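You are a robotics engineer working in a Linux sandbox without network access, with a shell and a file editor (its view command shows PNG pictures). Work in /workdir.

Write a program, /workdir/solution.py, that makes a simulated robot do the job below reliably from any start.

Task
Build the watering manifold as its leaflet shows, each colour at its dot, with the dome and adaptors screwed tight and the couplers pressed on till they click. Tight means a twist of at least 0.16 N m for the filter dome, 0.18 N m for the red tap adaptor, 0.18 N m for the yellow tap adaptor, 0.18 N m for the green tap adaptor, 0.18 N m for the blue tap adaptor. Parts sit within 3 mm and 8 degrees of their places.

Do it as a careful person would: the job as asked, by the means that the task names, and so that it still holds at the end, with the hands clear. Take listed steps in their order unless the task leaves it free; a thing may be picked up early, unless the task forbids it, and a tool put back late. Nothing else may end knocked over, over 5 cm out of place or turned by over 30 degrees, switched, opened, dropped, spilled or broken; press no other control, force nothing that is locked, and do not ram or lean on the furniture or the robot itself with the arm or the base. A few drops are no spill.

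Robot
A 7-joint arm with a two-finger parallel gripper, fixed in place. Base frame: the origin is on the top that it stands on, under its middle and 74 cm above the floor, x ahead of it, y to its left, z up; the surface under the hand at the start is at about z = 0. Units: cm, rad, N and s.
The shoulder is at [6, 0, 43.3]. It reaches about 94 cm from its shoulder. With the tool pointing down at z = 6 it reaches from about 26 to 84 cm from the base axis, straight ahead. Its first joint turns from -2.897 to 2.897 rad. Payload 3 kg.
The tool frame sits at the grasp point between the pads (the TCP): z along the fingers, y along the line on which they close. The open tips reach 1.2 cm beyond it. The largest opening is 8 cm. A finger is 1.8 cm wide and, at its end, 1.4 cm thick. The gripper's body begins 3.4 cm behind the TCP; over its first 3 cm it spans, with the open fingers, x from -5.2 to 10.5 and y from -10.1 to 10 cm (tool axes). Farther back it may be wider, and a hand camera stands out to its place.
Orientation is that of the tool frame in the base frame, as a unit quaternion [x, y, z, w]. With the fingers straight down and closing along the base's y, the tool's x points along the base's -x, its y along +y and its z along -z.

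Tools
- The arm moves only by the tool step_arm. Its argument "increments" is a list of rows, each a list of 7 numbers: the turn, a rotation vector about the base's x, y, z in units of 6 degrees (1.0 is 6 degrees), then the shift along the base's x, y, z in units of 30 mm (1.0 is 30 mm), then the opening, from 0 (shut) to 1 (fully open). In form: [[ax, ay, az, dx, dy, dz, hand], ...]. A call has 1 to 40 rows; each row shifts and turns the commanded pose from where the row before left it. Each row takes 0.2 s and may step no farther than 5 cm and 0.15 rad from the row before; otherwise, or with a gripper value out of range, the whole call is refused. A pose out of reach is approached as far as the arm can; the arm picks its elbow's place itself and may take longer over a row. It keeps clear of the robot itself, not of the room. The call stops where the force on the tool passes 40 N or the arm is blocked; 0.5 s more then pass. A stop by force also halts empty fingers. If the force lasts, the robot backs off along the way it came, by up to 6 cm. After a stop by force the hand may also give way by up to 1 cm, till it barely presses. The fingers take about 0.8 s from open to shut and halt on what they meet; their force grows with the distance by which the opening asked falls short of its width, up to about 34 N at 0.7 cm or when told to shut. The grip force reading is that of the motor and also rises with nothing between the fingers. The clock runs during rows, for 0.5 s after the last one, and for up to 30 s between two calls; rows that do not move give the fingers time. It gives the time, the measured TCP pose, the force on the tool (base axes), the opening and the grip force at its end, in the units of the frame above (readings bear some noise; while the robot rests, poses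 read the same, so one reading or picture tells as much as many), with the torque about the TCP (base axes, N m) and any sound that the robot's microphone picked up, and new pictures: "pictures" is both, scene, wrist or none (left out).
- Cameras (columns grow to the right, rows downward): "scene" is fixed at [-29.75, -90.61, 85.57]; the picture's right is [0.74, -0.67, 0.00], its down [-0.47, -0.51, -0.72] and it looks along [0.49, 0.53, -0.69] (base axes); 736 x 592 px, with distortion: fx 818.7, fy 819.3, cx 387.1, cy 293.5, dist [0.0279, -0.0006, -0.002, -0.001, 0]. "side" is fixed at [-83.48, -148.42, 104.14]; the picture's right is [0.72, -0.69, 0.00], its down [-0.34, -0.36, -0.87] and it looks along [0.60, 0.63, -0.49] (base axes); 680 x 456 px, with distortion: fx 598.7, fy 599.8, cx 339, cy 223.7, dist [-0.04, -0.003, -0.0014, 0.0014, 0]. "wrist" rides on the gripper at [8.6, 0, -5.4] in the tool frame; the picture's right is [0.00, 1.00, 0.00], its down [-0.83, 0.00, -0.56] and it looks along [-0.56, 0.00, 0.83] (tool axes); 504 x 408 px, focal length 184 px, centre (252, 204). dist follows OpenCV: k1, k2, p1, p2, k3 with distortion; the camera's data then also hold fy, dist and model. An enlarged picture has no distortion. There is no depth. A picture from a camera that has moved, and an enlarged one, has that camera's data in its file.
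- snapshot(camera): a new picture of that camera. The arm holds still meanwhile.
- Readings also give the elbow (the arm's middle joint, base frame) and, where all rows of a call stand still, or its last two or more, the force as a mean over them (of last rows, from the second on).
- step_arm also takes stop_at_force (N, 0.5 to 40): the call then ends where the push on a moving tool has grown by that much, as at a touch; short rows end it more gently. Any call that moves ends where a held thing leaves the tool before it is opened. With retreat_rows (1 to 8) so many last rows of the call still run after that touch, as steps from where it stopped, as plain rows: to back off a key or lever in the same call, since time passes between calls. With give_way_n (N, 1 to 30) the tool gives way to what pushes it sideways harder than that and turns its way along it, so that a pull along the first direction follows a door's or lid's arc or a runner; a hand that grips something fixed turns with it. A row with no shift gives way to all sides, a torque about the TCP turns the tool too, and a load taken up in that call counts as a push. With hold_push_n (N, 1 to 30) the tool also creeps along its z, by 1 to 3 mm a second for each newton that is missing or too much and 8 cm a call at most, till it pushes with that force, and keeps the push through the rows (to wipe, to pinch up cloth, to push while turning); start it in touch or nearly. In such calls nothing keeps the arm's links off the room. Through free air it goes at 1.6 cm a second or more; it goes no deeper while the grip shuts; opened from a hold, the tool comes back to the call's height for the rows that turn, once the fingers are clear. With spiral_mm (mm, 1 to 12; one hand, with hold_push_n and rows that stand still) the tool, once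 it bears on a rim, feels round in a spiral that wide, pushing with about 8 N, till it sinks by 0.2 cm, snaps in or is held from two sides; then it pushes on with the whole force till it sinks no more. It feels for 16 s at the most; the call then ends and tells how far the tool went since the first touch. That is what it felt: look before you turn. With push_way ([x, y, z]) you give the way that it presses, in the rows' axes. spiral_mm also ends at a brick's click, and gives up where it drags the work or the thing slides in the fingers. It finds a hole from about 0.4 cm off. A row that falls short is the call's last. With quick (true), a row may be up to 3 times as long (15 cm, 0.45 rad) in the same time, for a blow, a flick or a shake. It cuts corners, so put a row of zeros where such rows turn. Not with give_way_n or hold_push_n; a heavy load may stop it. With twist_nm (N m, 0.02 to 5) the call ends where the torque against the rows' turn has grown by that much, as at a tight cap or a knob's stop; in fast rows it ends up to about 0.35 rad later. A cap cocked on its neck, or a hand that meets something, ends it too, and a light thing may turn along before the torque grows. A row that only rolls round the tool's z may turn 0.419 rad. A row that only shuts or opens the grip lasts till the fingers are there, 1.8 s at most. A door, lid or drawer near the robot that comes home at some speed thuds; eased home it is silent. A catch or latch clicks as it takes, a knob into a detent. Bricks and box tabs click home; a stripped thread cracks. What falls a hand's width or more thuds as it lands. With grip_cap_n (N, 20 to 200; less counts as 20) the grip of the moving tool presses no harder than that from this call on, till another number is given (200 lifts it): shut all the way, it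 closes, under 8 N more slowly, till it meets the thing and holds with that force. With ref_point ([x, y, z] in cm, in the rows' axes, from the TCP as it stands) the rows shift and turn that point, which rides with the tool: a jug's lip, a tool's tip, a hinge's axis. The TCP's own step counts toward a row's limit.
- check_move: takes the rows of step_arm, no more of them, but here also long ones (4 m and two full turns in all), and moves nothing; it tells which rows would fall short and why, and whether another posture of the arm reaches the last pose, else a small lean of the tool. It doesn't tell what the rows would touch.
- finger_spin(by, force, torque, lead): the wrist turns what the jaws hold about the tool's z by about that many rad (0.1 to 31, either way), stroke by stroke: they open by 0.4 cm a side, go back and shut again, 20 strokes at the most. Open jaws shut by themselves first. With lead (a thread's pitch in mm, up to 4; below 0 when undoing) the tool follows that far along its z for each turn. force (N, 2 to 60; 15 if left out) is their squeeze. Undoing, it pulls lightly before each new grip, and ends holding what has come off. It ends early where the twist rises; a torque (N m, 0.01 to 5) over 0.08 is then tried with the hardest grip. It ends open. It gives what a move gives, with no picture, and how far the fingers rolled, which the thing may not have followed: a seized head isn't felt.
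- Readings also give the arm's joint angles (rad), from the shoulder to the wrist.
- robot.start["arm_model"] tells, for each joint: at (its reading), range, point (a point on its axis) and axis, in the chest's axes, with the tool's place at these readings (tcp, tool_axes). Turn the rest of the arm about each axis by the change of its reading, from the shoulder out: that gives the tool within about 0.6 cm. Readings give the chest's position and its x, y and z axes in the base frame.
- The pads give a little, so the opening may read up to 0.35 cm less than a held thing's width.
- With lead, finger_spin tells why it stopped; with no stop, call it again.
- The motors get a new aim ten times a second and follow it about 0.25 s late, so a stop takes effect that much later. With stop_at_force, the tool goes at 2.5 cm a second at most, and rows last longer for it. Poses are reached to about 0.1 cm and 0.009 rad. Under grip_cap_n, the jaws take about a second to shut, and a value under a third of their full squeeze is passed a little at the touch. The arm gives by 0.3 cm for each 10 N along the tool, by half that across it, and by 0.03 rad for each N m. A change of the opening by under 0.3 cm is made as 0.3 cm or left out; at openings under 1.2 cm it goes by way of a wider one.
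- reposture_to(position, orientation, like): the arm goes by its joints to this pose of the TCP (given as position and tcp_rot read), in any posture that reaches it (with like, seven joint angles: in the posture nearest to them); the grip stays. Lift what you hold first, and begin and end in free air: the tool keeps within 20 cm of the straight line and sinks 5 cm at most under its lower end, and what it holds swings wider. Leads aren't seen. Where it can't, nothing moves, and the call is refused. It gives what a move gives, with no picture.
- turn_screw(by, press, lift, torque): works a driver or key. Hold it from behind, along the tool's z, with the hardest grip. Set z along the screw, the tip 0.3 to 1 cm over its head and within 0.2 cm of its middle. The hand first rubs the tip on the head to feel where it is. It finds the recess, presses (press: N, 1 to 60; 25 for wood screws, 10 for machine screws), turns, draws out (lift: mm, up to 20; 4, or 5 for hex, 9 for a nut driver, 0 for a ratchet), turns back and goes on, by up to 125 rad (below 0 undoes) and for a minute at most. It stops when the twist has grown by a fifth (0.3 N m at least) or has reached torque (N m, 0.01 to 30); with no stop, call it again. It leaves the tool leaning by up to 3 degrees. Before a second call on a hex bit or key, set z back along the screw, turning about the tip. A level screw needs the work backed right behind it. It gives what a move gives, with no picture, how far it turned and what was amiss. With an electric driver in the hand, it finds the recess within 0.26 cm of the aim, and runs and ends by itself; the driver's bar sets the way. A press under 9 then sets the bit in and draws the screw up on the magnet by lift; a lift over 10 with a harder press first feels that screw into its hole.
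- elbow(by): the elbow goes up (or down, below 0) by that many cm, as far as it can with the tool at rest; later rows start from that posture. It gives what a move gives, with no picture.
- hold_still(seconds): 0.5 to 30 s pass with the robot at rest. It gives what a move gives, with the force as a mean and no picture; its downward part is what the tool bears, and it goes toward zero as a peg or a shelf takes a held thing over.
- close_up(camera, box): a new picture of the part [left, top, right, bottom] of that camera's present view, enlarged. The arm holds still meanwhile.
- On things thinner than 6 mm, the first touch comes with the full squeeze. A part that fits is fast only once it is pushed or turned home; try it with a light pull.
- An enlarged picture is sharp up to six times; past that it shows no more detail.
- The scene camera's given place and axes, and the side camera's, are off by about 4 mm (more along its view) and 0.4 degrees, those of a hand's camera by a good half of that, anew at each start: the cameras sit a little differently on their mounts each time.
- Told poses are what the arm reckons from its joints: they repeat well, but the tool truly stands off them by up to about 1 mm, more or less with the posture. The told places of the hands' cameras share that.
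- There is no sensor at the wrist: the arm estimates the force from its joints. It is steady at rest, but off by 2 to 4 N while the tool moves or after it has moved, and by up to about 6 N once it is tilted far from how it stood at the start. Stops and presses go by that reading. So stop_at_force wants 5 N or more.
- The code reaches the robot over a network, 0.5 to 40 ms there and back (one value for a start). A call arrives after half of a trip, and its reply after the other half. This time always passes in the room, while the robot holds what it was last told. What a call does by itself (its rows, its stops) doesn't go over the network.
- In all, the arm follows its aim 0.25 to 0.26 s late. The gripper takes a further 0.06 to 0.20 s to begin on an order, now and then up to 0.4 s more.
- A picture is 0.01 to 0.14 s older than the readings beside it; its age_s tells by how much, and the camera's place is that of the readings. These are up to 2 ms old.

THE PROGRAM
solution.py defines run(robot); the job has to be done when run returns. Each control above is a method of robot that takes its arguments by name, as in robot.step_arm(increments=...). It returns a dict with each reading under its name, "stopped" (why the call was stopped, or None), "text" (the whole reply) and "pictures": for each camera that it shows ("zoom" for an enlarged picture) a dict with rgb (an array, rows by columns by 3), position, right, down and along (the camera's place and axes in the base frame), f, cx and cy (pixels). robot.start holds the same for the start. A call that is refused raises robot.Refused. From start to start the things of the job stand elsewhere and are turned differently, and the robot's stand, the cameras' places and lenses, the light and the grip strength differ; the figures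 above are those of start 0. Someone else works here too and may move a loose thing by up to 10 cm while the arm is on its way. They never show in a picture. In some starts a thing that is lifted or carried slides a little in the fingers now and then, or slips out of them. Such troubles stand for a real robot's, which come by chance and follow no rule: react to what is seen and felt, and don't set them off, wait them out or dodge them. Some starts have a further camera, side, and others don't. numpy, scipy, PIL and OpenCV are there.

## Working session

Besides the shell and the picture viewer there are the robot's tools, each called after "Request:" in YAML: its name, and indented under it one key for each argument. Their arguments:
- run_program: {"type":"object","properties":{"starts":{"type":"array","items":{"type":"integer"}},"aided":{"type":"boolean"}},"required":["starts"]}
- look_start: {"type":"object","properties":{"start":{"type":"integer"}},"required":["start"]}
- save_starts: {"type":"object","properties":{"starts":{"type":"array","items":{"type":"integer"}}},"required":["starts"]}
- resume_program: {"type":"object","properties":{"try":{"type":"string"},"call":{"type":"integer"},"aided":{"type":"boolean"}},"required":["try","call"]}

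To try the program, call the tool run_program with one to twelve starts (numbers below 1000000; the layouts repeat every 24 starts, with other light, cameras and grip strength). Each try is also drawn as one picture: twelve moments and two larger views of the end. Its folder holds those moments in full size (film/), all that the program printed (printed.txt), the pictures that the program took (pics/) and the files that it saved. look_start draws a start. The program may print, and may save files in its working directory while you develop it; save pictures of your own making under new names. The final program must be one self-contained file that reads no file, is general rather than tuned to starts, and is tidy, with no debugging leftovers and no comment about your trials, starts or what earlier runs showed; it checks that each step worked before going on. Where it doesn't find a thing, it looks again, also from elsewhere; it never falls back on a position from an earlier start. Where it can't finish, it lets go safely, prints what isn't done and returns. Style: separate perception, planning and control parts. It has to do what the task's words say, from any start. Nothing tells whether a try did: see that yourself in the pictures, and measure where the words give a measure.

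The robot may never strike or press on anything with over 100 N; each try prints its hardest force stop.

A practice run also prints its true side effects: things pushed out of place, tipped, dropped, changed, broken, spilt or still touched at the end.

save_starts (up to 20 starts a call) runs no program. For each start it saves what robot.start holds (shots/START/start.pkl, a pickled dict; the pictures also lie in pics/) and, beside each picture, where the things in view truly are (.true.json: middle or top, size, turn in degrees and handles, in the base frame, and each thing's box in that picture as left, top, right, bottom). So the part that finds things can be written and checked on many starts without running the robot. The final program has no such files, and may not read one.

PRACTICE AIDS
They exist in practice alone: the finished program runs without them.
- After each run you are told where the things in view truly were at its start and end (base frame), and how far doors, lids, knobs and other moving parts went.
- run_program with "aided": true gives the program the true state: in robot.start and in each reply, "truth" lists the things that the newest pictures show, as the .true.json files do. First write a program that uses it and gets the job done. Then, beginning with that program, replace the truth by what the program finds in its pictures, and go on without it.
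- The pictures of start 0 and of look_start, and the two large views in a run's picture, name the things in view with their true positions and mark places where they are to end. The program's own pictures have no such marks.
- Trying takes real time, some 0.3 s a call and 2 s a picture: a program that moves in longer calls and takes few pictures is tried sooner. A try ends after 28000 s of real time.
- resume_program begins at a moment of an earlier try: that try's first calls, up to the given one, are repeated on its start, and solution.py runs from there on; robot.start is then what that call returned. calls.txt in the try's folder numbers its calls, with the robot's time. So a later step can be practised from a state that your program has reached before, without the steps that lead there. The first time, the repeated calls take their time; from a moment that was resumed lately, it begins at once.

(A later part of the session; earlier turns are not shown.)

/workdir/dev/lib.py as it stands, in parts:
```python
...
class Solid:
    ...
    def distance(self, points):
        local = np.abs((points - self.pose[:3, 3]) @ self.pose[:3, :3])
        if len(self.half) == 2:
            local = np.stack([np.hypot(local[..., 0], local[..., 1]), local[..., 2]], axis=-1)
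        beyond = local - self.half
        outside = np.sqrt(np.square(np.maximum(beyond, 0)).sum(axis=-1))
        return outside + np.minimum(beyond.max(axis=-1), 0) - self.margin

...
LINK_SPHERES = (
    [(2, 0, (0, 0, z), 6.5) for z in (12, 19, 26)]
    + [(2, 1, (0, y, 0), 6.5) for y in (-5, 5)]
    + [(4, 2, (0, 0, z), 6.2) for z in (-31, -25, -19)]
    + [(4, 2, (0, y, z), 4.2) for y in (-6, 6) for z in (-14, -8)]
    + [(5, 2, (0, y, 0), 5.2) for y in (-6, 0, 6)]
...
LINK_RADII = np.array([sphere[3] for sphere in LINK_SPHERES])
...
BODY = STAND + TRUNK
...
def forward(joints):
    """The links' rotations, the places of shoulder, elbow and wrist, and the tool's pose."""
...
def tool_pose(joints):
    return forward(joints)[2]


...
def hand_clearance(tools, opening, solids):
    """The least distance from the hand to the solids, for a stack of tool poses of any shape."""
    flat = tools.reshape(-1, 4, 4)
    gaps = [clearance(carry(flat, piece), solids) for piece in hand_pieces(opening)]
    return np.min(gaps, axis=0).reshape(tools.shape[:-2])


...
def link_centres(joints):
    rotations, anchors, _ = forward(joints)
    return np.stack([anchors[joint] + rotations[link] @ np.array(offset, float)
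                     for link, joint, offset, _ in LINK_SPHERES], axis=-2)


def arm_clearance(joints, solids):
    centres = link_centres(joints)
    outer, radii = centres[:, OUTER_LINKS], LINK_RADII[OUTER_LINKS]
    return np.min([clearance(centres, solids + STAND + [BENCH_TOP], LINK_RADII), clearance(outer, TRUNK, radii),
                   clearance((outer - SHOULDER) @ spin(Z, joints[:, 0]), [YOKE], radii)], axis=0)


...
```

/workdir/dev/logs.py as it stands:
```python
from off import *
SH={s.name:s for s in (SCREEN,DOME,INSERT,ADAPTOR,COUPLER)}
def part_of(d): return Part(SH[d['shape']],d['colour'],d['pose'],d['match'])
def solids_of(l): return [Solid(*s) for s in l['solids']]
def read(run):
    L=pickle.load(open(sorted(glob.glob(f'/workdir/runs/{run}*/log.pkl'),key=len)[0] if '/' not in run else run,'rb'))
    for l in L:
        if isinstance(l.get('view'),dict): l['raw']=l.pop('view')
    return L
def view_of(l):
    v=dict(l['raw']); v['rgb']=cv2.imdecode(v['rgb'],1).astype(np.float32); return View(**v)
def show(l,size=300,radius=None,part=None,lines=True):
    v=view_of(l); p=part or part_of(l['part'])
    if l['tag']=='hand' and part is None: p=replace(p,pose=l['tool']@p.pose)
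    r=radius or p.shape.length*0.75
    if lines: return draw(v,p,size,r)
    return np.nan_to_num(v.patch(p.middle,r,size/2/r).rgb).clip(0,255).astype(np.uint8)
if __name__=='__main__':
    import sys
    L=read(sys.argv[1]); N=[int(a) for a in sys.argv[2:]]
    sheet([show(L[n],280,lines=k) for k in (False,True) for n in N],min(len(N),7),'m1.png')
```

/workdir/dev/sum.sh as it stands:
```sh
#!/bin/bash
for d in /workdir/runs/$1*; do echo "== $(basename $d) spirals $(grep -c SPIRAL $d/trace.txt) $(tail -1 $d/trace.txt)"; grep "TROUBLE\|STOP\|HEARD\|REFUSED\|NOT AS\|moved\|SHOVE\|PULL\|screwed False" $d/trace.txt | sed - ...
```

Request:
run_program:
  starts: [120,123,132,133,144,145,146,147,148,149,150,151]
  aided: true

```text
start 120: the program ran to its end; ended at 1661 s after 1115 calls; force stops 0; side effects: none; picture: runs/030_start120/film.png
truly, at the start (base frame, cm): watering manifold middle [39.4, -32.4, 3.8], turned -86.0 degrees; filter screen middle [25.7, -15.6, 3.0], turned 25.0 degrees; flow insert middle [26.9, -32.4, 1.3], turned 58.0 degrees; flow insert middle [21.5, -39.1, 1.3], turned 56.0 degrees; flow insert middle [24.3, -46.5, 1.3], turned 107.0 degrees; flow insert middle [42.0, -67.6, 1.3], turned -173.0 degrees; filter dome middle [47.3, -5.7, 2.4], turned -158.0 degrees; red tap adaptor middle [35.7, -3.8, 1.6], turned 82.0 degrees; red hose coupler middle [19.0, -59.6, 3.0], turned 155.0 degrees; yellow tap adaptor middle [10.1, -31.7, 1.6], turned -35.0 degrees; yellow hose coupler middle [27.5, -39.0, 1.5], turned 120.0 degrees; green tap adaptor middle [17.9, -5.1, 1.6], turned 34.0 degrees; green hose coupler middle [28.8, -74.2, 1.5], turned -102.0 degrees; blue tap adaptor middle [25.5, -23.2, 1.6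], turned -151.0 degrees; blue hose coupler middle [16.7, -44.6, 1.5], turned 91.0 degrees; leaflet middle [57.9, -34.8, 13.3], turned -90.0 degrees
truly, at the end (base frame, cm): watering manifold middle [39.4, -32.2, 3.8], turned -87.0 degrees; filter screen middle [38.7, -18.8, 9.0], turned -159.0 degrees; flow insert middle [39.2, -26.2, 7.5], turned 147.0 degrees; flow insert middle [39.5, -32.7, 7.5], turned 115.0 degrees; flow insert middle [39.9, -39.2, 7.5], turned 167.0 degrees; flow insert middle [40.2, -45.8, 7.5], turned -35.0 degrees; filter dome middle [38.7, -18.7, 9.5], turned 3.0 degrees; red tap adaptor middle [39.1, -26.2, 8.9], turned -59.0 degrees; red hose coupler middle [39.1, -26.2, 12.1], turned -159.0 degrees; yellow tap adaptor middle [39.5, -32.7, 8.9], turned -148.0 degrees; yellow hose coupler middle [39.5, -32.7, 12.1], turned -59.0 degrees; green tap adaptor middle [39.8, -39.2, 8.9], turned 106.0 degrees; green hose coupler middle [39.8, -39.2, 12.1], turned -69.0 degrees; blue tap adaptor middle [40.2, -45.7, 8.9], turned -148.0 degrees; blue hose coupler middle [40.2, -45.7, 12.1], turned -53.0 degrees; leaflet middle [57.9, -34.8, 13.3], turned -90.0 degrees
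The manifold is built.

start 123: the program ran to its end; ended at 1741 s after 1135 calls; force stops 3, the hardest at 50 N; side effects: none; picture: runs/030_start123/film.png
truly, at the start (base frame, cm): watering manifold middle [40.1, 3.0, 3.8], turned -90.0 degrees; filter screen middle [13.3, 40.8, 3.0], turned -97.0 degrees; flow insert middle [30.4, 6.7, 1.3], turned -43.0 degrees; flow insert middle [11.7, -31.2, 1.3], turned 79.0 degrees; flow insert middle [21.1, -28.5, 1.3], turned -29.0 degrees; flow insert middle [50.1, -19.1, 1.3], turned 143.0 degrees; filter dome middle [39.1, 46.1, 2.4], turned 119.0 degrees; red tap adaptor middle [21.7, 23.9, 2.5], turned -176.0 degrees; red hose coupler middle [22.6, -20.7, 1.5], turned -25.0 degrees; yellow tap adaptor middle [28.5, 15.4, 1.6], turned 75.0 degrees; yellow hose coupler middle [24.5, -3.8, 1.5], turned -33.0 degrees; green tap adaptor middle [23.7, 40.5, 1.6], turned -136.0 degrees; green hose coupler middle [28.9, -31.7, 1.5], turned -92.0 degrees; blue hose coupler middle [23.5, -10.9, 1.5], turned 162.0 degrees; insert block middle [34.5, -21.3, 0.9], turned -90.0 degrees
truly, at the end (base frame, cm): watering manifold middle [40.0, 3.0, 3.8], turned -91.0 degrees; filter screen middle [40.1, 16.4, 9.0], turned 97.0 degrees; flow insert middle [40.1, 9.0, 7.5], turned -103.0 degrees; flow insert middle [39.8, -10.6, 7.5], turned -177.0 degrees; flow insert middle [39.9, -4.0, 7.5], turned -45.0 degrees; flow insert middle [40.0, 2.5, 7.5], turned -126.0 degrees; filter dome middle [40.2, 16.5, 9.5], turned -156.0 degrees; red tap adaptor middle [40.1, 9.0, 8.9], turned 117.0 degrees; red hose coupler middle [40.1, 9.0, 12.1], turned 157.0 degrees; yellow tap adaptor middle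 [40.0, 2.5, 8.9], turned 44.0 degrees; yellow hose coupler middle [40.0, 2.5, 12.1], turned -36.0 degrees; green tap adaptor middle [39.9, -4.0, 8.9], turned -72.0 degrees; green hose coupler middle [39.9, -4.0, 12.1], turned 146.0 degrees; blue tap adaptor middle [39.8, -10.5, 8.9], turned -164.0 degrees; blue hose coupler middle [39.8, -10.5, 12.1], turned 96.0 degrees; insert block middle [34.5, -21.3, 0.9], turned -90.0 degrees
truly, parts that move: rubbish wheelie bin lid turns from 0 (shut) to 110 (open) degrees: -0 at the start, -0 to -0 on the way, -0 at the end
The manifold is built.

start 132: the program ran to its end; ended at 1411 s after 994 calls; force stops 1, the hardest at 43 N; side effects: none; picture: runs/030_start132/film.png
truly, at the start (base frame, cm): watering manifold middle [35.9, -38.3, 3.8], turned -178.0 degrees; filter screen middle [57.0, -12.1, 3.0], turned -161.0 degrees; flow insert middle [3.8, -42.9, 1.3], turned -10.0 degrees; flow insert middle [27.3, -27.7, 1.3], turned 124.0 degrees; flow insert middle [10.7, -45.6, 1.3], turned 32.0 degrees; flow insert middle [-3.6, -38.1, 1.3], turned 8.0 degrees; filter dome middle [68.1, -29.5, 2.4], turned 89.0 degrees; red tap adaptor middle [60.3, -21.5, 1.6], turned 56.0 degrees; red hose coupler middle [17.8, -16.3, 1.5], turned -175.0 degrees; yellow tap adaptor middle [38.9, -16.0, 1.6], turned -37.0 degrees; yellow hose coupler middle [30.0, -14.7, 1.5], turned 134.0 degrees; green tap adaptor middle [77.3, -27.2, 1.6], turned 15.0 degrees; green hose coupler middle [5.7, -23.4, 1.5], turned 105.0 degrees; blue tap adaptor middle [45.0, -24.3, 2.5], turned 105.0 degrees; blue hose coupler middle [19.8, -24.1, 3.0], turned 85.0 degrees; insert block middle [8.7, -34.5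, 0.9], turned -180.0 degrees
truly, at the end (base frame, cm): watering manifold middle [36.0, -38.3, 3.8], turned -179.0 degrees; filter screen middle [49.5, -38.0, 9.0], turned 48.0 degrees; flow insert middle [29.0, -38.4, 7.5], turned 34.0 degrees; flow insert middle [42.0, -38.2, 7.5], turned 63.0 degrees; flow insert middle [35.5, -38.3, 7.5], turned 76.0 degrees; flow insert middle [22.5, -38.6, 7.5], turned 52.0 degrees; filter dome middle [49.5, -38.0, 9.5], turned -172.0 degrees; red tap adaptor middle [42.0, -38.2, 8.9], turned -151.0 degrees; red hose coupler middle [42.0, -38.2, 12.1], turned -20.0 degrees; yellow tap adaptor middle [35.5, -38.3, 8.9], turned -45.0 degrees; yellow hose coupler middle [35.5, -38.3, 12.1], turned -5.0 degrees; green tap adaptor middle [29.0, -38.4, 8.9], turned -154.0 degrees; green hose coupler middle [29.0, -38.4, 12.1], turned -1.0 degrees; blue tap adaptor middle [22.5, -38.5, 8.9], turned -2.0 degrees; blue hose coupler middle [22.5, -38.5, 12.1], turned -49.0 degrees; insert block middle [8.7, -34.5, 0.9], turned -180.0 degrees
truly, parts that move: rubbish wheelie bin lid turns from 0 (shut) to 110 (open) degrees: -0 at the start, -0 to -0 on the way, -0 at the end
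The manifold is built.

start 133: the program ran to its end; ended at 1621 s after 1133 calls; force stops 0; side effects: none; picture: runs/030_start133/film.png
truly, at the start (base frame, cm): watering manifold middle [35.7, 40.5, 3.8], turned 179.0 degrees; filter screen middle [3.2, 29.0, 3.0], turned 93.0 degrees; flow insert middle [59.8, 25.9, 1.3], turned -6.0 degrees; flow insert middle [66.0, 48.2, 1.1], turned 178.0 degrees; flow insert middle [65.5, 27.0, 1.3], turned 26.0 degrees; flow insert middle [71.7, 25.1, 1.3], turned -145.0 degrees; filter dome middle [11.5, 34.5, 2.4], turned -148.0 degrees; red tap adaptor middle [18.3, 10.0, 1.6], turned -163.0 degrees; red hose coupler middle [47.4, 16.6, 1.5], turned -141.0 degrees; yellow tap adaptor middle [22.1, 21.7, 1.6], turned 141.0 degrees; yellow hose coupler middle [30.4, 24.0, 1.5], turned -56.0 degrees; green tap adaptor middle [-5.8, 26.6, 1.6], turned 17.0 degrees; green hose coupler middle [61.8, 13.5, 3.0], turned -113.0 degrees; blue tap adaptor middle [11.3, 25.2, 1.6], turned -74.0 degrees; blue hose coupler middle [37.0, 16.3, 1.5], turned 85.0 degrees; leaflet middle [34.8, 57.9, 13.3], turned 0.0 degrees
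truly, at the end (base frame, cm): watering manifold middle [35.6, 40.2, 3.8], turned 180.0 degrees; filter screen middle [49.1, 40.1, 9.0], turned 64.0 degrees; flow insert middle [41.7, 40.2, 7.5], turned 54.0 degrees; flow insert middle [28.7, 40.3, 7.5], turned -88.0 degrees; flow insert middle [35.1, 40.3, 7.5], turned -16.0 degrees; flow insert middle [22.1, 40.4, 7.5], turned -116.0 degrees; filter dome middle [49.1, 40.1, 9.5], turned 70.0 degrees; red tap adaptor middle [41.6, 40.2, 8.9], turned -8.0 degrees; red hose coupler middle [41.6, 40.2, 12.1], turned -150.0 degrees; yellow tap adaptor middle [35.1, 40.2, 8.9], turned -11.0 degrees; yellow hose coupler middle [35.1, 40.2, 12.1], turned -6.0 degrees; green tap adaptor middle [28.6, 40.3, 8.9], turned 35.0 degrees; green hose coupler middle [28.6, 40.3, 12.1], turned -83.0 degrees; blue tap adaptor middle [22.1, 40.3, 8.9], turned 27.0 degrees; blue hose coupler middle [22.1, 40.3, 12.1], turned -15.0 degrees; leaflet middle [34.8, 57.9, 13.3], turned 0.0 degrees
The manifold is built.

start 144: the program ran to its end; ended at 1566 s after 1042 calls; force stops 0; side effects: none; picture: runs/030_start144/film.png
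truly, at the start (base frame, cm): watering manifold middle [39.4, -32.4, 3.8], turned -86.0 degrees; filter screen middle [25.7, -15.6, 3.0], turned 25.0 degrees; flow insert middle [26.9, -32.4, 1.3], turned 58.0 degrees; flow insert middle [21.5, -39.1, 1.3], turned 56.0 degrees; flow insert middle [24.3, -46.5, 1.3], turned 107.0 degrees; flow insert middle [42.0, -67.6, 1.3], turned -173.0 degrees; filter dome middle [47.3, -5.7, 2.4], turned -158.0 degrees; red tap adaptor middle [35.7, -3.8, 1.6], turned 82.0 degrees; red hose coupler middle [19.0, -59.6, 3.0], turned 155.0 degrees; yellow tap adaptor middle [10.1, -31.7, 1.6], turned -35.0 degrees; yellow hose coupler middle [27.5, -39.0, 1.5], turned 120.0 degrees; green tap adaptor middle [17.9, -5.1, 1.6], turned 34.0 degrees; green hose coupler middle [28.8, -74.2, 1.5], turned -102.0 degrees; blue tap adaptor middle [25.5, -23.2, 1.6], turned -151.0 degrees; blue hose coupler middle [16.7, -44.6, 1.5], turned 91.0 degrees; leaflet middle [57.9, -34.8, 13.3], turned -90.0 degrees
truly, at the end (base frame, cm): watering manifold middle [39.2, -32.2, 3.8], turned -87.0 degrees; filter screen middle [38.6, -18.7, 9.0], turned 158.0 degrees; flow insert middle [39.0, -26.3, 7.5], turned 147.0 degrees; flow insert middle [39.3, -32.8, 7.5], turned 115.0 degrees; flow insert middle [39.6, -39.2, 7.5], turned -179.0 degrees; flow insert middle [40.0, -45.7, 7.5], turned -145.0 degrees; filter dome middle [38.5, -18.7, 9.5], turned 1.0 degrees; red tap adaptor middle [38.9, -26.2, 8.9], turned 177.0 degrees; red hose coupler middle [38.9, -26.2, 12.1], turned -160.0 degrees; yellow tap adaptor middle [39.3, -32.7, 8.9], turned -151.0 degrees; yellow hose coupler middle [39.3, -32.7, 12.1], turned -74.0 degrees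; green tap adaptor middle [39.6, -39.2, 8.9], turned -151.0 degrees; green hose coupler middle [39.6, -39.2, 12.1], turned 112.0 degrees; blue tap adaptor middle [39.9, -45.7, 8.9], turned 180.0 degrees; blue hose coupler middle [39.9, -45.7, 12.1], turned -29.0 degrees; leaflet middle [57.9, -34.8, 13.3], turned -90.0 degrees
The manifold is built.

start 145: the program ran to its end; ended at 1619 s after 1106 calls; force stops 1, the hardest at 44 N; side effects: none; picture: runs/030_start145/film.png
truly, at the start (base frame, cm): watering manifold middle [36.0, 40.4, 3.8], turned 1.0 degrees; filter screen middle [22.8, 16.4, 3.0], turned 77.0 degrees; flow insert middle [54.3, 23.5, 1.3], turned -13.0 degrees; flow insert middle [74.4, 39.2, 1.3], turned -43.0 degrees; flow insert middle [63.8, 43.9, 1.3], turned 89.0 degrees; flow insert middle [37.6, 29.7, 1.3], turned 63.0 degrees; filter dome middle [9.9, 39.4, 2.4], turned 70.0 degrees; red tap adaptor middle [-0.9, 27.6, 1.6], turned -113.0 degrees; red hose coupler middle [62.6, 17.2, 1.5], turned 155.0 degrees; yellow tap adaptor middle [26.6, 27.3, 1.6], turned -153.0 degrees; yellow hose coupler middle [35.1, 18.6, 1.5], turned -114.0 degrees; green tap adaptor middle [8.0, 26.2, 1.6], turned -159.0 degrees; green hose coupler middle [72.8, 21.7, 1.5], turned 56.0 degrees; blue tap adaptor middle [28.9, 17.3, 1.6], turned -80.0 degrees; blue hose coupler middle [46.0, 27.6, 1.5], turned -47.0 degrees; leaflet middle [34.8, 57.9, 13.3], turned 0.0 degrees
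truly, at the end (base frame, cm): watering manifold middle [35.9, 40.5, 3.8], turned 0.0 degrees; filter screen middle [22.4, 40.4, 9.0], turned -58.0 degrees; flow insert middle [36.4, 40.5, 7.5], turned 15.0 degrees; flow insert middle [49.4, 40.6, 7.5], turned 0.0 degrees; flow insert middle [42.9, 40.6, 7.5], turned 103.0 degrees; flow insert middle [29.9, 40.5, 7.5], turned 32.0 degrees; filter dome middle [22.4, 40.4, 9.5], turned -36.0 degrees; red tap adaptor middle [29.9, 40.4, 8.9], turned 49.0 degrees; red hose coupler middle [29.9, 40.4, 12.1], turned 14.0 degrees; yellow tap adaptor middle [36.4, 40.5, 8.9], turned 46.0 degrees; yellow hose coupler middle [36.4, 40.5, 12.1], turned -76.0 degrees; green tap adaptor middle [42.9, 40.5, 8.9], turned 110.0 degrees; green hose coupler middle [42.9, 40.5, 12.1], turned 100.0 degrees; blue tap adaptor middle [49.4, 40.5, 8.9], turned 59.0 degrees; blue hose coupler middle [49.4, 40.5, 12.1], turned 44.0 degrees; leaflet middle [34.8, 57.9, 13.3], turned 0.0 degrees
The manifold is built.

start 146: the program ran to its end; ended at 1677 s after 1099 calls; force stops 0; side effects: none; picture: runs/030_start146/film.png
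truly, at the start (base frame, cm): watering manifold middle [40.2, -36.0, 3.8], turned -92.0 degrees; filter screen middle [29.5, -23.2, 3.0], turned -6.0 degrees; flow insert middle [12.5, -67.9, 1.3], turned 147.0 degrees; flow insert middle [54.2, -65.5, 1.3], turned 117.0 degrees; flow insert middle [29.4, -38.9, 1.3], turned 28.0 degrees; flow insert middle [46.3, -61.4, 1.3], turned 96.0 degrees; filter dome middle [48.7, 3.2, 2.4], turned -71.0 degrees; red tap adaptor middle [24.2, -5.3, 1.6], turned 90.0 degrees; red hose coupler middle [14.5, -52.7, 1.5], turned -163.0 degrees; yellow tap adaptor middle [15.5, -21.5, 1.6], turned 116.0 degrees; yellow hose coupler middle [20.3, -42.8, 1.5], turned -32.0 degrees; green tap adaptor middle [28.8, 4.8, 1.6], turned -149.0 degrees; green hose coupler middle [24.0, -62.5, 1.5], turned 108.0 degrees; blue tap adaptor middle [42.0, -10.6, 1.6], turned 146.0 degrees; blue hose coupler middle [27.7, -47.8, 1.5], turned -86.0 degrees; leaflet middle [57.9, -34.8, 13.3], turned -90.0 degrees
truly, at the end (base frame, cm): watering manifold middle [39.7, -35.8, 3.8], turned -94.0 degrees; filter screen middle [40.6, -22.4, 9.0], turned -97.0 degrees; flow insert middle [38.8, -49.3, 7.5], turned 145.0 degrees; flow insert middle [39.3, -42.8, 7.5], turned 86.0 degrees; flow insert middle [40.2, -29.8, 7.5], turned 11.0 degrees; flow insert middle [39.7, -36.3, 7.5], turned 109.0 degrees; filter dome middle [40.7, -22.3, 9.5], turned -132.0 degrees; red tap adaptor middle [40.1, -29.8, 8.9], turned 123.0 degrees; red hose coupler middle [40.1, -29.8, 12.1], turned -45.0 degrees; yellow tap adaptor middle [39.7, -36.3, 8.9], turned -95.0 degrees; yellow hose coupler middle [39.7, -36.3, 12.1], turned -41.0 degrees; green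 tap adaptor middle [39.2, -42.8, 8.9], turned -138.0 degrees; green hose coupler middle [39.2, -42.8, 12.1], turned -75.0 degrees; blue tap adaptor middle [38.8, -49.3, 8.9], turned -120.0 degrees; blue hose coupler middle [38.8, -49.3, 12.1], turned -45.0 degrees; insert block middle [34.5, -61.3, 0.9], turned -90.0 degrees
The manifold is built.

start 147: the program ran to its end; ended at 1741 s after 1148 calls; force stops 0; side effects: none; picture: runs/030_start147/film.png
truly, at the start (base frame, cm): watering manifold middle [40.1, 3.0, 3.8], turned -90.0 degrees; filter screen middle [13.3, 40.8, 3.0], turned -97.0 degrees; flow insert middle [30.4, 6.7, 1.3], turned -43.0 degrees; flow insert middle [11.7, -31.2, 1.3], turned 79.0 degrees; flow insert middle [21.1, -28.4, 1.3], turned -29.0 degrees; flow insert middle [50.1, -19.1, 1.3], turned 143.0 degrees; filter dome middle [39.0, 46.1, 2.4], turned 119.0 degrees; red tap adaptor middle [21.7, 23.9, 2.5], turned -176.0 degrees; red hose coupler middle [22.6, -20.7, 1.5], turned -25.0 degrees; yellow tap adaptor middle [28.5, 15.4, 1.6], turned 75.0 degrees; yellow hose coupler middle [24.5, -3.8, 1.5], turned -33.0 degrees; green tap adaptor middle [23.7, 40.5, 1.6], turned -136.0 degrees; green hose coupler middle [28.9, -31.6, 1.5], turned -92.0 degrees; blue hose coupler middle [23.5, -10.9, 1.5], turned 162.0 degrees; leaflet middle [56.9, 6.2, 13.3], turned -90.0 degrees
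truly, at the end (base frame, cm): watering manifold middle [40.1, 3.0, 3.8], turned -91.0 degrees; filter screen middle [40.2, 16.5, 9.0], turned 98.0 degrees; flow insert middle [40.2, 9.1, 7.5], turned -103.0 degrees; flow insert middle [40.0, -10.5, 7.5], turned 107.0 degrees; flow insert middle [40.0, -4.0, 7.5], turned 75.0 degrees; flow insert middle [40.1, 2.5, 7.5], turned -110.0 degrees; filter dome middle [40.2, 16.5, 9.5], turned 87.0 degrees; red tap adaptor middle [40.1, 9.0, 8.9], turned 128.0 degrees; red hose coupler middle [40.1, 9.0, 12.1], turned 50.0 degrees; yellow tap adaptor middle [40.1, 2.5, 8.9], turned 10.0 degrees; yellow hose coupler middle [40.1, 2.5, 12.1], turned -11.0 degrees; green tap adaptor middle [40.0, -4.0, 8.9], turned -70.0 degrees; green hose coupler middle [40.0, -4.0, 12.1], turned 24.0 degrees; blue tap adaptor middle [39.9, -10.5, 8.9], turned -162.0 degrees; blue hose coupler middle [39.9, -10.5, 12.1], turned 177.0 degrees; insert block middle [34.5, -21.3, 0.9], turned -90.0 degrees
truly, parts that move: rubbish wheelie bin lid turns from 0 (shut) to 110 (open) degrees: -0 at the start, -0 to -0 on the way, -0 at the end
The manifold is built.

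start 148: the program ran to its end; ended at 1559 s after 1028 calls; force stops 1, the hardest at 50 N; side effects: none; picture: runs/030_start148/film.png
truly, at the start (base frame, cm): watering manifold middle [46.5, -8.7, 3.8], turned -141.0 degrees; filter screen middle [58.9, 22.7, 3.0], turned 29.0 degrees; flow insert middle [29.5, -22.3, 1.3], turned 3.0 degrees; flow insert middle [33.5, 0.6, 1.3], turned 135.0 degrees; flow insert middle [9.0, -31.0, 1.3], turned 25.0 degrees; flow insert middle [4.9, -35.4, 1.3], turned 58.0 degrees; filter dome middle [63.0, 15.7, 2.4], turned 73.0 degrees; red tap adaptor middle [49.9, 14.1, 1.6], turned 50.0 degrees; red hose coupler middle [17.0, -6.3, 1.5], turned 167.0 degrees; yellow tap adaptor middle [30.9, 10.1, 1.6], turned 49.0 degrees; yellow hose coupler middle [23.5, -11.3, 1.5], turned -64.0 degrees; green tap adaptor middle [45.9, 20.8, 1.6], turned -84.0 degrees; green hose coupler middle [5.6, -19.4, 1.5], turned -167.0 degrees; blue tap adaptor middle [38.5, 10.5, 2.5], turned 122.0 degrees; blue hose coupler middle [14.9, -15.8, 1.5], turned 77.0 degrees
truly, at the end (base frame, cm): watering manifold middle [46.5, -8.7, 3.8], turned -141.0 degrees; filter screen middle [57.0, -0.3, 9.0], turned -44.0 degrees; flow insert middle [46.2, -9.0, 7.5], turned 167.0 degrees; flow insert middle [51.2, -4.9, 7.5], turned 179.0 degrees; flow insert middle [41.1, -13.1, 7.5], turned 83.0 degrees; flow insert middle [36.1, -17.2, 7.5], turned 147.0 degrees; filter dome middle [57.0, -0.2, 9.5], turned 176.0 degrees; red tap adaptor middle [51.2, -4.9, 8.9], turned 79.0 degrees; red hose coupler middle [51.2, -4.9, 12.1], turned -9.0 degrees; yellow tap adaptor middle [46.1, -9.0, 8.9], turned -13.0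 degrees; yellow hose coupler middle [46.1, -9.0, 12.1], turned 15.0 degrees; green tap adaptor middle [41.1, -13.1, 8.9], turned -13.0 degrees; green hose coupler middle [41.1, -13.1, 12.1], turned 39.0 degrees; blue tap adaptor middle [36.0, -17.2, 8.9], turned 107.0 degrees; blue hose coupler middle [36.0, -17.2, 12.1], turned -37.0 degrees; leaflet middle [56.4, -25.5, 13.3], turned -135.0 degrees
The manifold is built.

start 149: the program ran to its end; ended at 1552 s after 1074 calls; force stops 1, the hardest at 40 N; side effects: none; picture: runs/030_start149/film.png
truly, at the start (base frame, cm): watering manifold middle [39.5, 37.3, 3.8], turned -90.0 degrees; filter screen middle [29.9, 68.5, 3.0], turned 33.0 degrees; flow insert middle [23.4, -5.6, 1.3], turned -149.0 degrees; flow insert middle [56.7, 9.1, 1.3], turned 123.0 degrees; flow insert middle [43.0, 5.7, 1.3], turned -118.0 degrees; flow insert middle [27.5, 36.6, 1.3], turned -63.0 degrees; filter dome middle [43.9, 69.4, 2.4], turned 4.0 degrees; red tap adaptor middle [17.7, 60.5, 1.6], turned -74.0 degrees; red hose coupler middle [18.5, 0.8, 1.5], turned 127.0 degrees; yellow tap adaptor middle [23.6, 42.9, 1.6], turned 16.0 degrees; yellow hose coupler middle [24.7, 28.6, 1.5], turned -30.0 degrees; green tap adaptor middle [10.6, 60.4, 2.5], turned 179.0 degrees; green hose coupler middle [40.2, -3.9, 1.5], turned -171.0 degrees; blue tap adaptor middle [34.5, 59.5, 1.6], turned 168.0 degrees; blue hose coupler middle [20.4, 20.8, 1.5], turned 72.0 degrees; leaflet middle [57.3, 34.9, 13.3], turned -91.0 degrees
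truly, at the end (base frame, cm): watering manifold middle [39.5, 37.2, 3.8], turned -90.0 degrees; filter screen middle [39.6, 50.7, 9.0], turned -71.0 degrees; flow insert middle [39.6, 23.7, 7.5], turned 30.0 degrees; flow insert middle [39.6, 43.2, 7.5], turned -107.0 degrees; filter dome middle [39.5, 50.7, 9.5], turned -144.0 degrees; red tap adaptor middle [39.5, 43.2, 8.9], turned 91.0 degrees; red hose coupler middle [39.5, 43.2, 12.1], turned 21.0 degrees; yellow tap adaptor middle [39.5, 36.7, 8.9], turned 48.0 degrees; yellow hose coupler middle [39.5, 36.7, 12.1], turned 75.0 degrees; green tap adaptor middle [39.5, 30.2, 8.9], turned 135.0 degrees; green hose coupler middle [39.5, 30.2, 12.1], turned 164.0 degrees; blue tap adaptor middle [39.5, 23.7, 8.9], turned 13.0 degrees; blue hose coupler middle [39.5, 23.7, 12.1], turned -135.0 degrees; leaflet middle [57.3, 34.9, 13.3], turned -91.0 degrees; insert block middle [34.5, 8.7, 0.9], turned -90.0 degrees
The manifold is built.

start 150: the program ran to its end; ended at 1799 s after 1121 calls; force stops 1, the hardest at 51 N; side effects: none; picture: runs/030_start150/film.png
truly, at the start (base frame, cm): watering manifold middle [38.6, -18.1, 3.8], turned -134.0 degrees; filter screen middle [57.6, 18.4, 3.0], turned -143.0 degrees; flow insert middle [14.6, -23.0, 1.3], turned 89.0 degrees; flow insert middle [2.0, -46.9, 1.3], turned -98.0 degrees; flow insert middle [22.5, -12.1, 1.3], turned 147.0 degrees; flow insert middle [10.0, -43.0, 1.3], turned 45.0 degrees; filter dome middle [57.8, 2.8, 2.4], turned 99.0 degrees; red tap adaptor middle [35.6, 17.0, 1.6], turned 154.0 degrees; red hose coupler middle [7.9, -18.5, 1.5], turned -94.0 degrees; yellow tap adaptor middle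 [38.6, 4.7, 1.6], turned -46.0 degrees; yellow hose coupler middle [32.2, -3.5, 1.5], turned -19.0 degrees; green tap adaptor middle [41.2, 23.7, 1.6], turned 70.0 degrees; green hose coupler middle [3.5, -26.2, 3.0], turned 155.0 degrees; blue tap adaptor middle [48.1, 5.2, 1.6], turned 21.0 degrees; blue hose coupler middle [17.0, -16.1, 1.5], turned 56.0 degrees; leaflet middle [51.7, -30.2, 13.3], turned -135.0 degrees
truly, at the end (base frame, cm): watering manifold middle [38.6, -18.1, 3.8], turned -135.0 degrees; filter screen middle [48.1, -8.4, 9.0], turned -160.0 degrees; flow insert middle [38.3, -18.4, 7.5], turned -122.0 degrees; flow insert middle [29.1, -27.7, 7.5], turned -24.0 degrees; flow insert middle [42.8, -13.8, 7.5], turned -124.0 degrees; flow insert middle [33.7, -23.1, 7.5], turned 134.0 degrees; filter dome middle [48.0, -8.4, 9.5], turned -168.0 degrees; red tap adaptor middle [42.8, -13.8, 8.9], turned 137.0 degrees; red hose coupler middle [42.8, -13.8, 12.1], turned -19.0 degrees; yellow tap adaptor middle [38.2, -18.4, 8.9], turned -73.0 degrees; yellow hose coupler middle [38.2, -18.4, 12.1], turned -6.0 degrees; green tap adaptor middle [33.7, -23.0, 8.9], turned -12.0 degrees; green hose coupler middle [33.7, -23.0, 12.1], turned -68.0 degrees; blue tap adaptor middle [29.1, -27.7, 8.9], turned -149.0 degrees; blue hose coupler middle [29.1, -27.7, 12.1], turned -19.0 degrees; leaflet middle [51.7, -30.2, 13.3], turned -135.0 degrees
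The manifold is built.

start 151: the program ran to its end; ended at 1467 s after 1006 calls; force stops 0; side effects: none; picture: runs/030_start151/film.png
truly, at the start (base frame, cm): watering manifold middle [39.5, -34.9, 3.8], turned -90.0 degrees; filter screen middle [41.7, -0.6, 3.0], turned -173.0 degrees; flow insert middle [39.0, -69.6, 1.3], turned -179.0 degrees; flow insert middle [21.4, -75.9, 1.3], turned 21.0 degrees; flow insert middle [25.7, -39.1, 1.3], turned 83.0 degrees; flow insert middle [22.1, -43.4, 1.3], turned 18.0 degrees; filter dome middle [26.3, -7.8, 2.4], turned 163.0 degrees; red tap adaptor middle [8.1, -19.7, 1.6], turned -100.0 degrees; red hose coupler middle [17.5, -53.9, 1.5], turned -13.0 degrees; yellow tap adaptor middle [17.2, -27.3, 1.6], turned -164.0 degrees; yellow hose coupler middle [17.1, -34.1, 1.5], turned -23.0 degrees; green tap adaptor middle [26.4, 6.1, 1.6], turned 64.0 degrees; green hose coupler middle [23.6, -63.3, 1.5], turned -175.0 degrees; blue tap adaptor middle [24.6, -29.5, 1.6], turned 88.0 degrees; blue hose coupler middle [29.3, -46.1, 1.5], turned 98.0 degrees
truly, at the end (base frame, cm): watering manifold middle [39.4, -34.7, 3.8], turned -90.0 degrees; filter screen middle [39.3, -21.2, 9.0], turned 84.0 degrees; flow insert middle [39.5, -41.8, 7.5], turned -150.0 degrees; flow insert middle [39.5, -48.3, 7.5], turned 80.0 degrees; flow insert middle [39.5, -28.7, 7.5], turned 126.0 degrees; flow insert middle [39.5, -35.2, 7.5], turned 49.0 degrees; filter dome middle [39.4, -21.2, 9.5], turned 145.0 degrees; red tap adaptor middle [39.4, -28.7, 8.9], turned -58.0 degrees; red hose coupler middle [39.4, -28.7, 12.1], turned 179.0 degrees; yellow tap adaptor middle [39.4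, -35.2, 8.9], turned -56.0 degrees; yellow hose coupler middle [39.4, -35.2, 12.1], turned -43.0 degrees; green tap adaptor middle [39.5, -41.7, 8.9], turned -8.0 degrees; green hose coupler middle [39.5, -41.7, 12.1], turned -44.0 degrees; blue tap adaptor middle [39.5, -48.2, 8.9], turned -163.0 degrees; blue hose coupler middle [39.5, -48.2, 12.1], turned -25.0 degrees; leaflet middle [57.4, -34.4, 13.3], turned -89.0 degrees
The manifold is built.
```

```bash
cd /workdir/dev; ./sum.sh 030 40 | grep -v "NOT AS\|manifold moved 0.[123]\|torque grew\|held thing left" | cut -c1-125; grep -h screwed /workdir/runs/030*/trace.txt | sed -e 's/.*then//' -e 's/force.*//' | python -c "
import sys,numpy as np
R=[np.array(l.strip(' []\n').split(),float) for l in sys.stdin]
print(len(R),'len',np.percentile([len(r) for r in R],[0,50,90,100]),'mean9',np.percentile([r[-9:].mean() for r in R],[0,5,50,100]).round(2),'max',np.percentile([r.max() for r in R],[0,5,50,100]))"
```

```text
== 030_start120 spirals 2 1661.3 real 2827 s
 530.5   HEARD thud
 530.5 TROUBLE in travel : the part slipped out of the fingers | tool [ 42.74 -58.99  13.97] w 0.0
1468.1 TROUBLE in travel : the part slipped out of the fingers | tool [ 24.   -38.64   6.64] w 0.0
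1531.1   HEARD thud
1531.1 TROUBLE in travel : the part slipped out of the fingers | tool [ 29.15 -47.    14.5 ] w 0.0
1554.3 TROUBLE in travel : the part slipped out of the fingers | tool [ 30.67 -45.3    5.39] w 0.0
== 030_start123 spirals 1 1741.0 real 2990 s
 450.9   STOP  14: F 50 N [40.21  9.04  9.03] [ 0.23  0.43 -0.04  2.77 -0.29 -0.06  1.26]
 451.6   SHOVE [40.2   9.03  9.03] 
 520.2   STOP  1: F 46 N [40.1   2.52  9.03] [ 0.06  0.43 -0.04  2.8  -0.2  -0.09 -0.03]
 536.5 TROUBLE in pick : the fingers did not get the right hold of the part | tool [ 20.98 -28.62   9.49] w 4.18
 640.1   STOP  1: F 48 N [ 40.05 -10.6    9.03] [-0.33  0.43 -0.02  2.76 -0.2  -0.05 -0.4 ]
== 030_start132 spirals 1 1411.1 real 2333 s
 446.8   STOP  15: F 43 N [ 29.04 -38.49   9.02] [-1.1   0.52  0.04  2.49 -0.16  0.12  0.66]
 447.5   SHOVE [ 29.04 -38.48   9.02] 
== 030_start133 spirals 1 1621.0 real 2588 s
== 030_start144 spirals 7 1566.5 real 2679 s
 553.7 TROUBLE in travel : the part slipped out of the fingers | tool [41.07 -5.41  7.92] w 0.0
 967.2 TROUBLE in lower : the part does not go in | tool [ 39.82 -39.22  17.  ] w 3.04
1410.4 TROUBLE in travel : the part slipped out of the fingers | tool [ 26.45 -48.65   6.46] w 0.0
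== 030_start145 spirals 0 1619.3 real 2748 s
 592.7   STOP  16: F 44 N [49.44 40.64  9.01] [ 0.71  0.73  0.04  1.99 -0.06  0.41 -0.52]
 593.4   SHOVE [49.44 40.64  9.02] 
1060.5 TROUBLE in fetch : the part cannot be stood up | tool [ 5.11 42.18  8.68] w 5.18
== 030_start146 spirals 1 1677.2 real 2908 s
1255.0 TROUBLE in screw : the fingers do not find the part on its seat | tool [ 39.16 -48.83   8.82] w 3.12
1269.9   manifold moved 0.90
== 030_start147 spirals 4 1741.2 real 2954 s
== 030_start148 spirals 2 1558.9 real 2725 s
 397.9 TROUBLE in pick : the fingers did not get the right hold of the part | tool [ 29.61 -22.34   9.48] w 4.24
 555.0   STOP  1: F 50 N [ 36.07 -17.3    9.05] [-0.55  0.43 -0.04  2.78 -0.3  -0.07  1.02]
== 030_start149 spirals 1 1552.4 real 2749 s
 610.8   STOP  1: F 40 N [23.28 -5.65  3.06] [ 0.36  0.7  -0.28  2.73  2.58  0.33  0.95]
== 030_start150 spirals 1 1799.1 real 3146 s
 789.2   STOP  14: F 51 N [ 33.75 -23.12   9.06] [-0.72  0.44 -0.01  2.75 -0.14 -0.04  0.98]
 789.9   SHOVE [ 33.75 -23.11   9.05] 
== 030_start151 spirals 0 1466.9 real 2567 s
60 len [9. 9. 9. 9.] mean9 [0.2  0.24 0.37 0.63] max [0.34   0.4395 0.61   0.9   ]
```

```bash
cd /workdir/dev; awk '$1>925 && $1<1030' /workdir/runs/030_start144/trace.txt | cut -c1-150; echo; awk '$1>880 && $1<1110' /workdir/runs/030_start145/trace.txt | grep -v "touch left\|picked"| cut -c1-140;  echo; awk '$1>1220 && $1<1370' /workdir/runs/030_start146/trace.txt | cut -c1-200; echo; awk '$1>595 && $1<630' /workdir/runs/030_start149/trace.txt | cut -c1-170
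```

```text
 934.8  picked w 3.04
 949.9   manifold [ 39.61 -32.23  -0.03] -86.46 n 4 misfit 0.010
 949.9   #65 in hand thought [ 0.02  0.   -0.18] seen [0. 0. 0.] pitch -0.0 m0.41 w3.04 true [-0.09 -0.06  0.  ] tilt 0
 955.2   touch left 1.67 at [ 40.02 -39.24   9.86] lateral [-0.04 -0.04]
 961.2   SPIRAL 4.0 [ 39.85 -39.23   9.45] stopped in row 3: it sank and bears agai [-0.51  0.3   8.45]
 965.9   SPIRAL 6.0 [ 39.85 -39.22   9.45] stopped in row 3: it sank and bears agai [-1.29  0.45  9.14]
 967.2 TROUBLE in lower : the part does not go in | tool [ 39.82 -39.22  17.  ] w 3.04
 975.5   touch left 1.02 at [ 26.65 -50.58   2.54] lateral [ 0.03 -0.03]
 980.1  look round [44.48  4.36  2.5 ]
 983.1   #66 overview 1 spots
 983.1 SEAT green tap adaptor
 983.1  move green adaptor [ 26.65 -50.6    2.5 ] t0 m0.41 open 5.2 skew 0 z [ 0.  0. -1.] cost 0.3
 990.0   #67 identify green adaptor [ 27.01 -50.69   2.5 ] t0 m0.75 d15 err [0.11 0.01 0.  ] tilt 0 dyaw 0
 999.1  picked w 3.13
1004.9   manifold [ 39.42 -32.21  -0.03] -87.21 n 4 misfit 0.006
1004.9   manifold moved 0.38
1004.9   #68 in hand thought [-0.03 -0.   -0.23] seen [0. 0. 0.] pitch 0.1 m0.69 w3.13 true [0.14 0.05 0.01] tilt 0
1009.6   touch left 1.09 at [ 39.66 -39.21   9.23] lateral [-0.07 -0.02]

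 913.3   screwed True free [-0.08 -0.2  -0.06 -0.07 -0.06 -0.07 -0.12 -0.08 -0.12 -0.16 -0.1  -0.02] then [0.26 0.38 0.44 0.08 0.36 0.41 0.4
 916.2   #69 on seat [-0.02 -0.05  0.09] m0.81 true [ 0.05 -0.18  0.01] tilt 0
 916.2 DONE yellow tap adaptor
 916.2 SEAT green tap adaptor
 916.2  move green adaptor [ 7.93 26.21  1.6 ] t90 m0.80 open 6.2 skew 44 z [-0.29 -0.51 -0.81] cost 5.2 to [ 1.27 41.22  2.06] 2.6
 928.7   #70 identify green adaptor [ 7.89 26.3   1.6 ] t90 m0.74 d17 err [-0.11  0.1   0.  ] tilt 90 dyaw -5
 950.6  move green adaptor [ 0.58 41.18  1.6 ] t90 m0.74 open 5.2 skew 0 z [ 0.42 -0.41 -0.81] cost 2.7 to [ 5.11 42.18  2.24] 2.5
 963.7   #71 identify green adaptor [ 0.82 42.55  1.6 ] t90 m0.37 d12 err [ 0.62 -0.35  0.1 ] tilt 110 dyaw 65
 963.7  NOT AS PLANNED w 5.22
 963.7  look round [ 0.58 41.18  1.6 ]
 970.7   #72 overview 1 spots
 970.7   #73 identify green adaptor [ 0.16 42.96  1.5 ] t110 m0.76 d30 err [-0.04  0.06  0.  ] tilt 110 dyaw 63
 970.7  move green adaptor [ 0.16 42.96  1.5 ] t110 m0.76 open 5.2 skew 0 z [ 0.15 -0.11 -0.98] cost 0.4 to [ 1.09 43.32  1.92] 1.5
 981.9   #74 identify green adaptor [ 0.15 43.    1.5 ] t110 m0.75 d16 err [-0.05  0.1   0.  ] tilt 110 dyaw 63
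 997.2  move green adaptor [ 0.51 44.17  1.6 ] t90 m0.75 open 5.2 skew 0 z [ 0.3  -0.51 -0.81] cost 2.5 to [ 2.76 37.28  2.24] 2.6
1006.5   #75 identify green adaptor [ 0.34 44.85  1.5 ] t110 m0.41 d12 err [-0.06  0.05  0.  ] tilt 110 dyaw 71
1006.5  NOT AS PLANNED w 5.18
1006.5  move green adaptor [ 0.34 44.85  1.5 ] t110 m0.41 open 5.2 skew 0 z [ 0.11 -0.16 -0.98] cost 0.2 to [-1.14 42.84  1.92] 1.7
1014.3   #76 identify green adaptor [ 0.35 44.85  1.5 ] t110 m0.67 d14 err [-0.05  0.05  0.  ] tilt 110 dyaw 71
1030.6  move green adaptor [-1.93 44.16  1.6 ] t90 m0.67 open 5.2 skew 0 z [ 0.29 -0.51 -0.81] cost 2.3 to [ 5.11 42.18  2.24] 2.3
1037.5   #77 identify green adaptor [-2.11 44.    1.6 ] t90 m0.45 d12 err [-0.01 -0.    0.  ] tilt 90 dyaw 90
1060.5 TROUBLE in fetch : the part cannot be stood up | tool [ 5.11 42.18  8.68] w 5.18
1062.6  look round [-1.93 44.16  1.6 ]
1065.3   #78 identify green adaptor [ 5.55 41.76  2.5 ] t0 m0.55 d28 err [-0.05  0.06  0.  ] tilt 0 dyaw -0
1065.3   #79 overview 1 spots
1065.3 SEAT green tap adaptor
1065.3  move green adaptor [ 5.55 41.76  2.5 ] t0 m0.55 open 5.2 skew 0 z [ 0.  0. -1.] cost 0.2
1071.3   #80 identify green adaptor [ 5.5  41.75  2.5 ] t0 m0.71 d14 err [-0.1   0.05  0.  ] tilt 0 dyaw -0
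1094.5   manifold [35.85 40.58  0.  ] 0.42 n 4 misfit 0.006
1094.5   #81 in hand thought [-0.02 -0.   -0.21] seen [0. 0. 0.] pitch -0.0 m0.66 w3.10 true [ 0.13  0.01 -0.02] tilt 0

1229.5   manifold [ 40.15 -35.93   0.02] -92.35 n 4 misfit 0.006
1229.5   #82 in hand thought [-0.01  0.   -0.23] seen [0. 0. 0.] pitch 0.1 m0.55 w3.08 true [ 0.07 -0.04 -0.07] tilt 0
1234.7   touch left 1.31 at [ 39.62 -49.4    9.5 ] lateral [0.04 0.03]
1251.8   SPIRAL 4.0 [ 39.03 -49.21   9.19] None [-1.35 -0.3   7.55]
1255.0 TROUBLE in screw : the fingers do not find the part on its seat | tool [ 39.16 -48.83   8.82] w 3.12
1257.6  look round [ 39.16 -48.83   8.82]
1259.6   #83 identify blue coupler [ 27.61 -47.78   1.5 ] t90 m0.76 d30 err [-0.09  0.02  0.  ] tilt 90 dyaw -0
1259.6   #84 overview 4 spots
1259.6   #85 identify blue coupler [ 37.01 -47.35   1.5 ] t90 m0.08 d29 err [9.31 0.45 0.  ] tilt 90 dyaw -98
1259.6 SEAT blue tap adaptor
1269.9   manifold [ 39.68 -35.86   0.  ] -94.08 n 4 misfit 0.010
1269.9   manifold moved 0.90
1270.9   #86 on seat [-0.06  0.    0.54] m0.79 true [-0.02  0.02  0.5 ] tilt 0
1352.9   screwed True free [ 0.2   0.48  0.02  0.11  0.   -0.09  0.1   0.09  0.02  0.16  0.25  0.21] then [0.53 0.44 0.55 0.44 0.24 0.69 0.4  0.39 0.32] force [1.9 2.7 1.8]
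1355.3   #87 on seat [-0.03  0.02  0.02] m0.70 true [ 0.08  0.02 -0.  ] tilt 0
1355.3 DONE blue tap adaptor
1355.3 SEAT red hose coupler
1355.3  move red coupler [ 14.33 -52.74   1.5 ] t90 m0.77 open 5.0 skew 0 z [ 0.56  0.18 -0.81] cost 2.7 to [ 13.98 -51.8    2.14] 2.1
1364.1   #88 identify red coupler [ 14.43 -52.67   1.5 ] t90 m0.74 d11 err [-0.07  0.03  0.  ] tilt 90 dyaw -0

 595.2   pressed [39.61 30.38  9.07] 
 597.7   #77 on seat [-0.04 -0.    0.11] m0.69 true [0.06 0.1  0.  ] tilt 0
 597.7 DONE outlet 3 flow insert
 597.7 SEAT outlet 4 flow insert
 597.7  move  insert [23.3  -5.78  1.25] t0 m0.66 open 4.2 skew 0 z [ 0.  0. -1.] cost 4.9
 604.6   #78 identify  insert [23.26 -5.64  1.25] t0 m0.70 d16 err [-0.14 -0.04 -0.05] tilt 0 dyaw 0
 610.8   STOP stopped in row 1: the force on the tool passed its limit at 40 N (the readings are from after the stop); the c [23.28 -5.65  3.06] [ 0.36  0.7  -0.28  2.73 
 612.5  picked w 1.15
 624.0   manifold [39.53 37.18 -0.03] -89.96 n 4 misfit 0.013
 624.0   #79 in hand thought [-0.03  0.    1.81] seen [0. 0. 0.] pitch 0.3 m0.30 w1.15 true [ 0.11 -0.05 -0.04] tilt 1
 628.1   touch left 0.87 at [39.57 23.77  9.75] lateral [0.06 0.08]
```

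```bash
cd /workdir/runs/030_start149; ls; grep -n " 60[4-9]\.\| 61[0-3]\." calls.txt | cut -c1-420 | head -14; grep -h "STOP.*force on the tool" /workdir/runs/0{26,29,30}*/trace.txt | grep -v " 9\.[01][0-9]*\]" | cut -c1-20,120-220
```

```text
calls.txt
film
film.png
log.pkl
pics
printed.txt
solution.py
trace.txt
399:399 604.6 s step_arm
400:400 604.6 s close_up
401:401 604.6 s snapshot
402:402 606.6 s step_arm
403:403 609.5 s step_arm
404:404 610.8 s step_arm
405:405 612.5 s step_arm
406:406 613.8 s reposture_to
1066.3   STOP stoppethe c [41.98  0.15  2.15] [-0.07  0.69  0.1   2.4  -1.02  0.55 -3.17]
1113.5   STOP stoppethe c [ 25.59 -30.38   2.09] [-0.35  0.78 -0.43  2.61 -0.09 -0.08 -1.11]
 610.8   STOP stoppethe c [23.28 -5.65  3.06] [ 0.36  0.7  -0.28  2.73  2.58  0.33  0.95]
```

```bash
cd /workdir/dev; export OMP_NUM_THREADS=1 OPENBLAS_NUM_THREADS=1; python - <<'E'
from logs import *
J=np.array([[0.36,0.7,-0.28,2.73,2.58,0.33,0.95]])
T=tool_pose(J); print(T[0]); print('arm',arm_clearance(J,[]),'hand',[hand_clearance(T,o,[b]) for o in (4.2,1.2) for b in BODY[:4]])
c=link_centres(J)[0]
for s,p,r in zip(LINK_SPHERES,c,LINK_RADII): 
    d=min(b.distance(p)-r for b in BODY)
    if d<5: print(s,p,round(d,1))
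print(forward(J)[1])
E
grep -B6 -A3 "STOP.*force on the tool.* 2\.[01][0-9]*\]" /workdir/runs/026*/trace.txt | cut -c15-175 | head -40
```

```text
[[ 0.96 -0.26  0.01 23.76]
 [-0.26 -0.96 -0.   -5.68]
 [ 0.01 -0.   -1.    3.  ]
 [ 0.    0.    0.    1.  ]]
arm [3.82] hand [array([3.62]), array([6.]), array([6.]), array([6.]), array([3.62]), array([6.]), array([6.]), array([6.])]
(2, 0, (0, 0, 12), 6.5) [13.24  2.72 52.48] -4.0
(2, 0, (0, 0, 19), 6.5) [17.46  4.31 57.83] 1.4
(5, 2, (-8.8, 0, -4), 4.8) [23.42 -5.59 27.7 ] 3.8
(array([ 6. ,  0. , 43.3]), array([[31.53,  7.17, 62.36]]), array([[30.3 , -0.06, 23.78]]))
```

```bash
cd /workdir; cat > solution.py <<'E'
import numpy as np
def run(robot):
    s = robot.start
    print(s['text'][:700])
    r = robot.step_arm(increments=[[0, 0, 0, 0, 0, 0, 4.2 / 8]] * 3, pictures='both')
    print(r['text'][:700])
    r = robot.step_arm(increments=[[0, 0, 0, 0, 0, 0, 0]], grip_cap_n=200, pictures='both')
    print(r['text'][:900])
    robot.close_up(camera='wrist', box=[170, 170, 338, 306])
E
grep -n "STOP.*force on the tool" /workdir/runs/026*/trace.txt | grep -v " 9\.[01][0-9]*\]" | cut -d: -f1,2 | while IFS=: read f n; do sed -n "$((n-3)),$((n+2))p" $f | cut -c1-150; echo; done
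```

```text
(no output)
```

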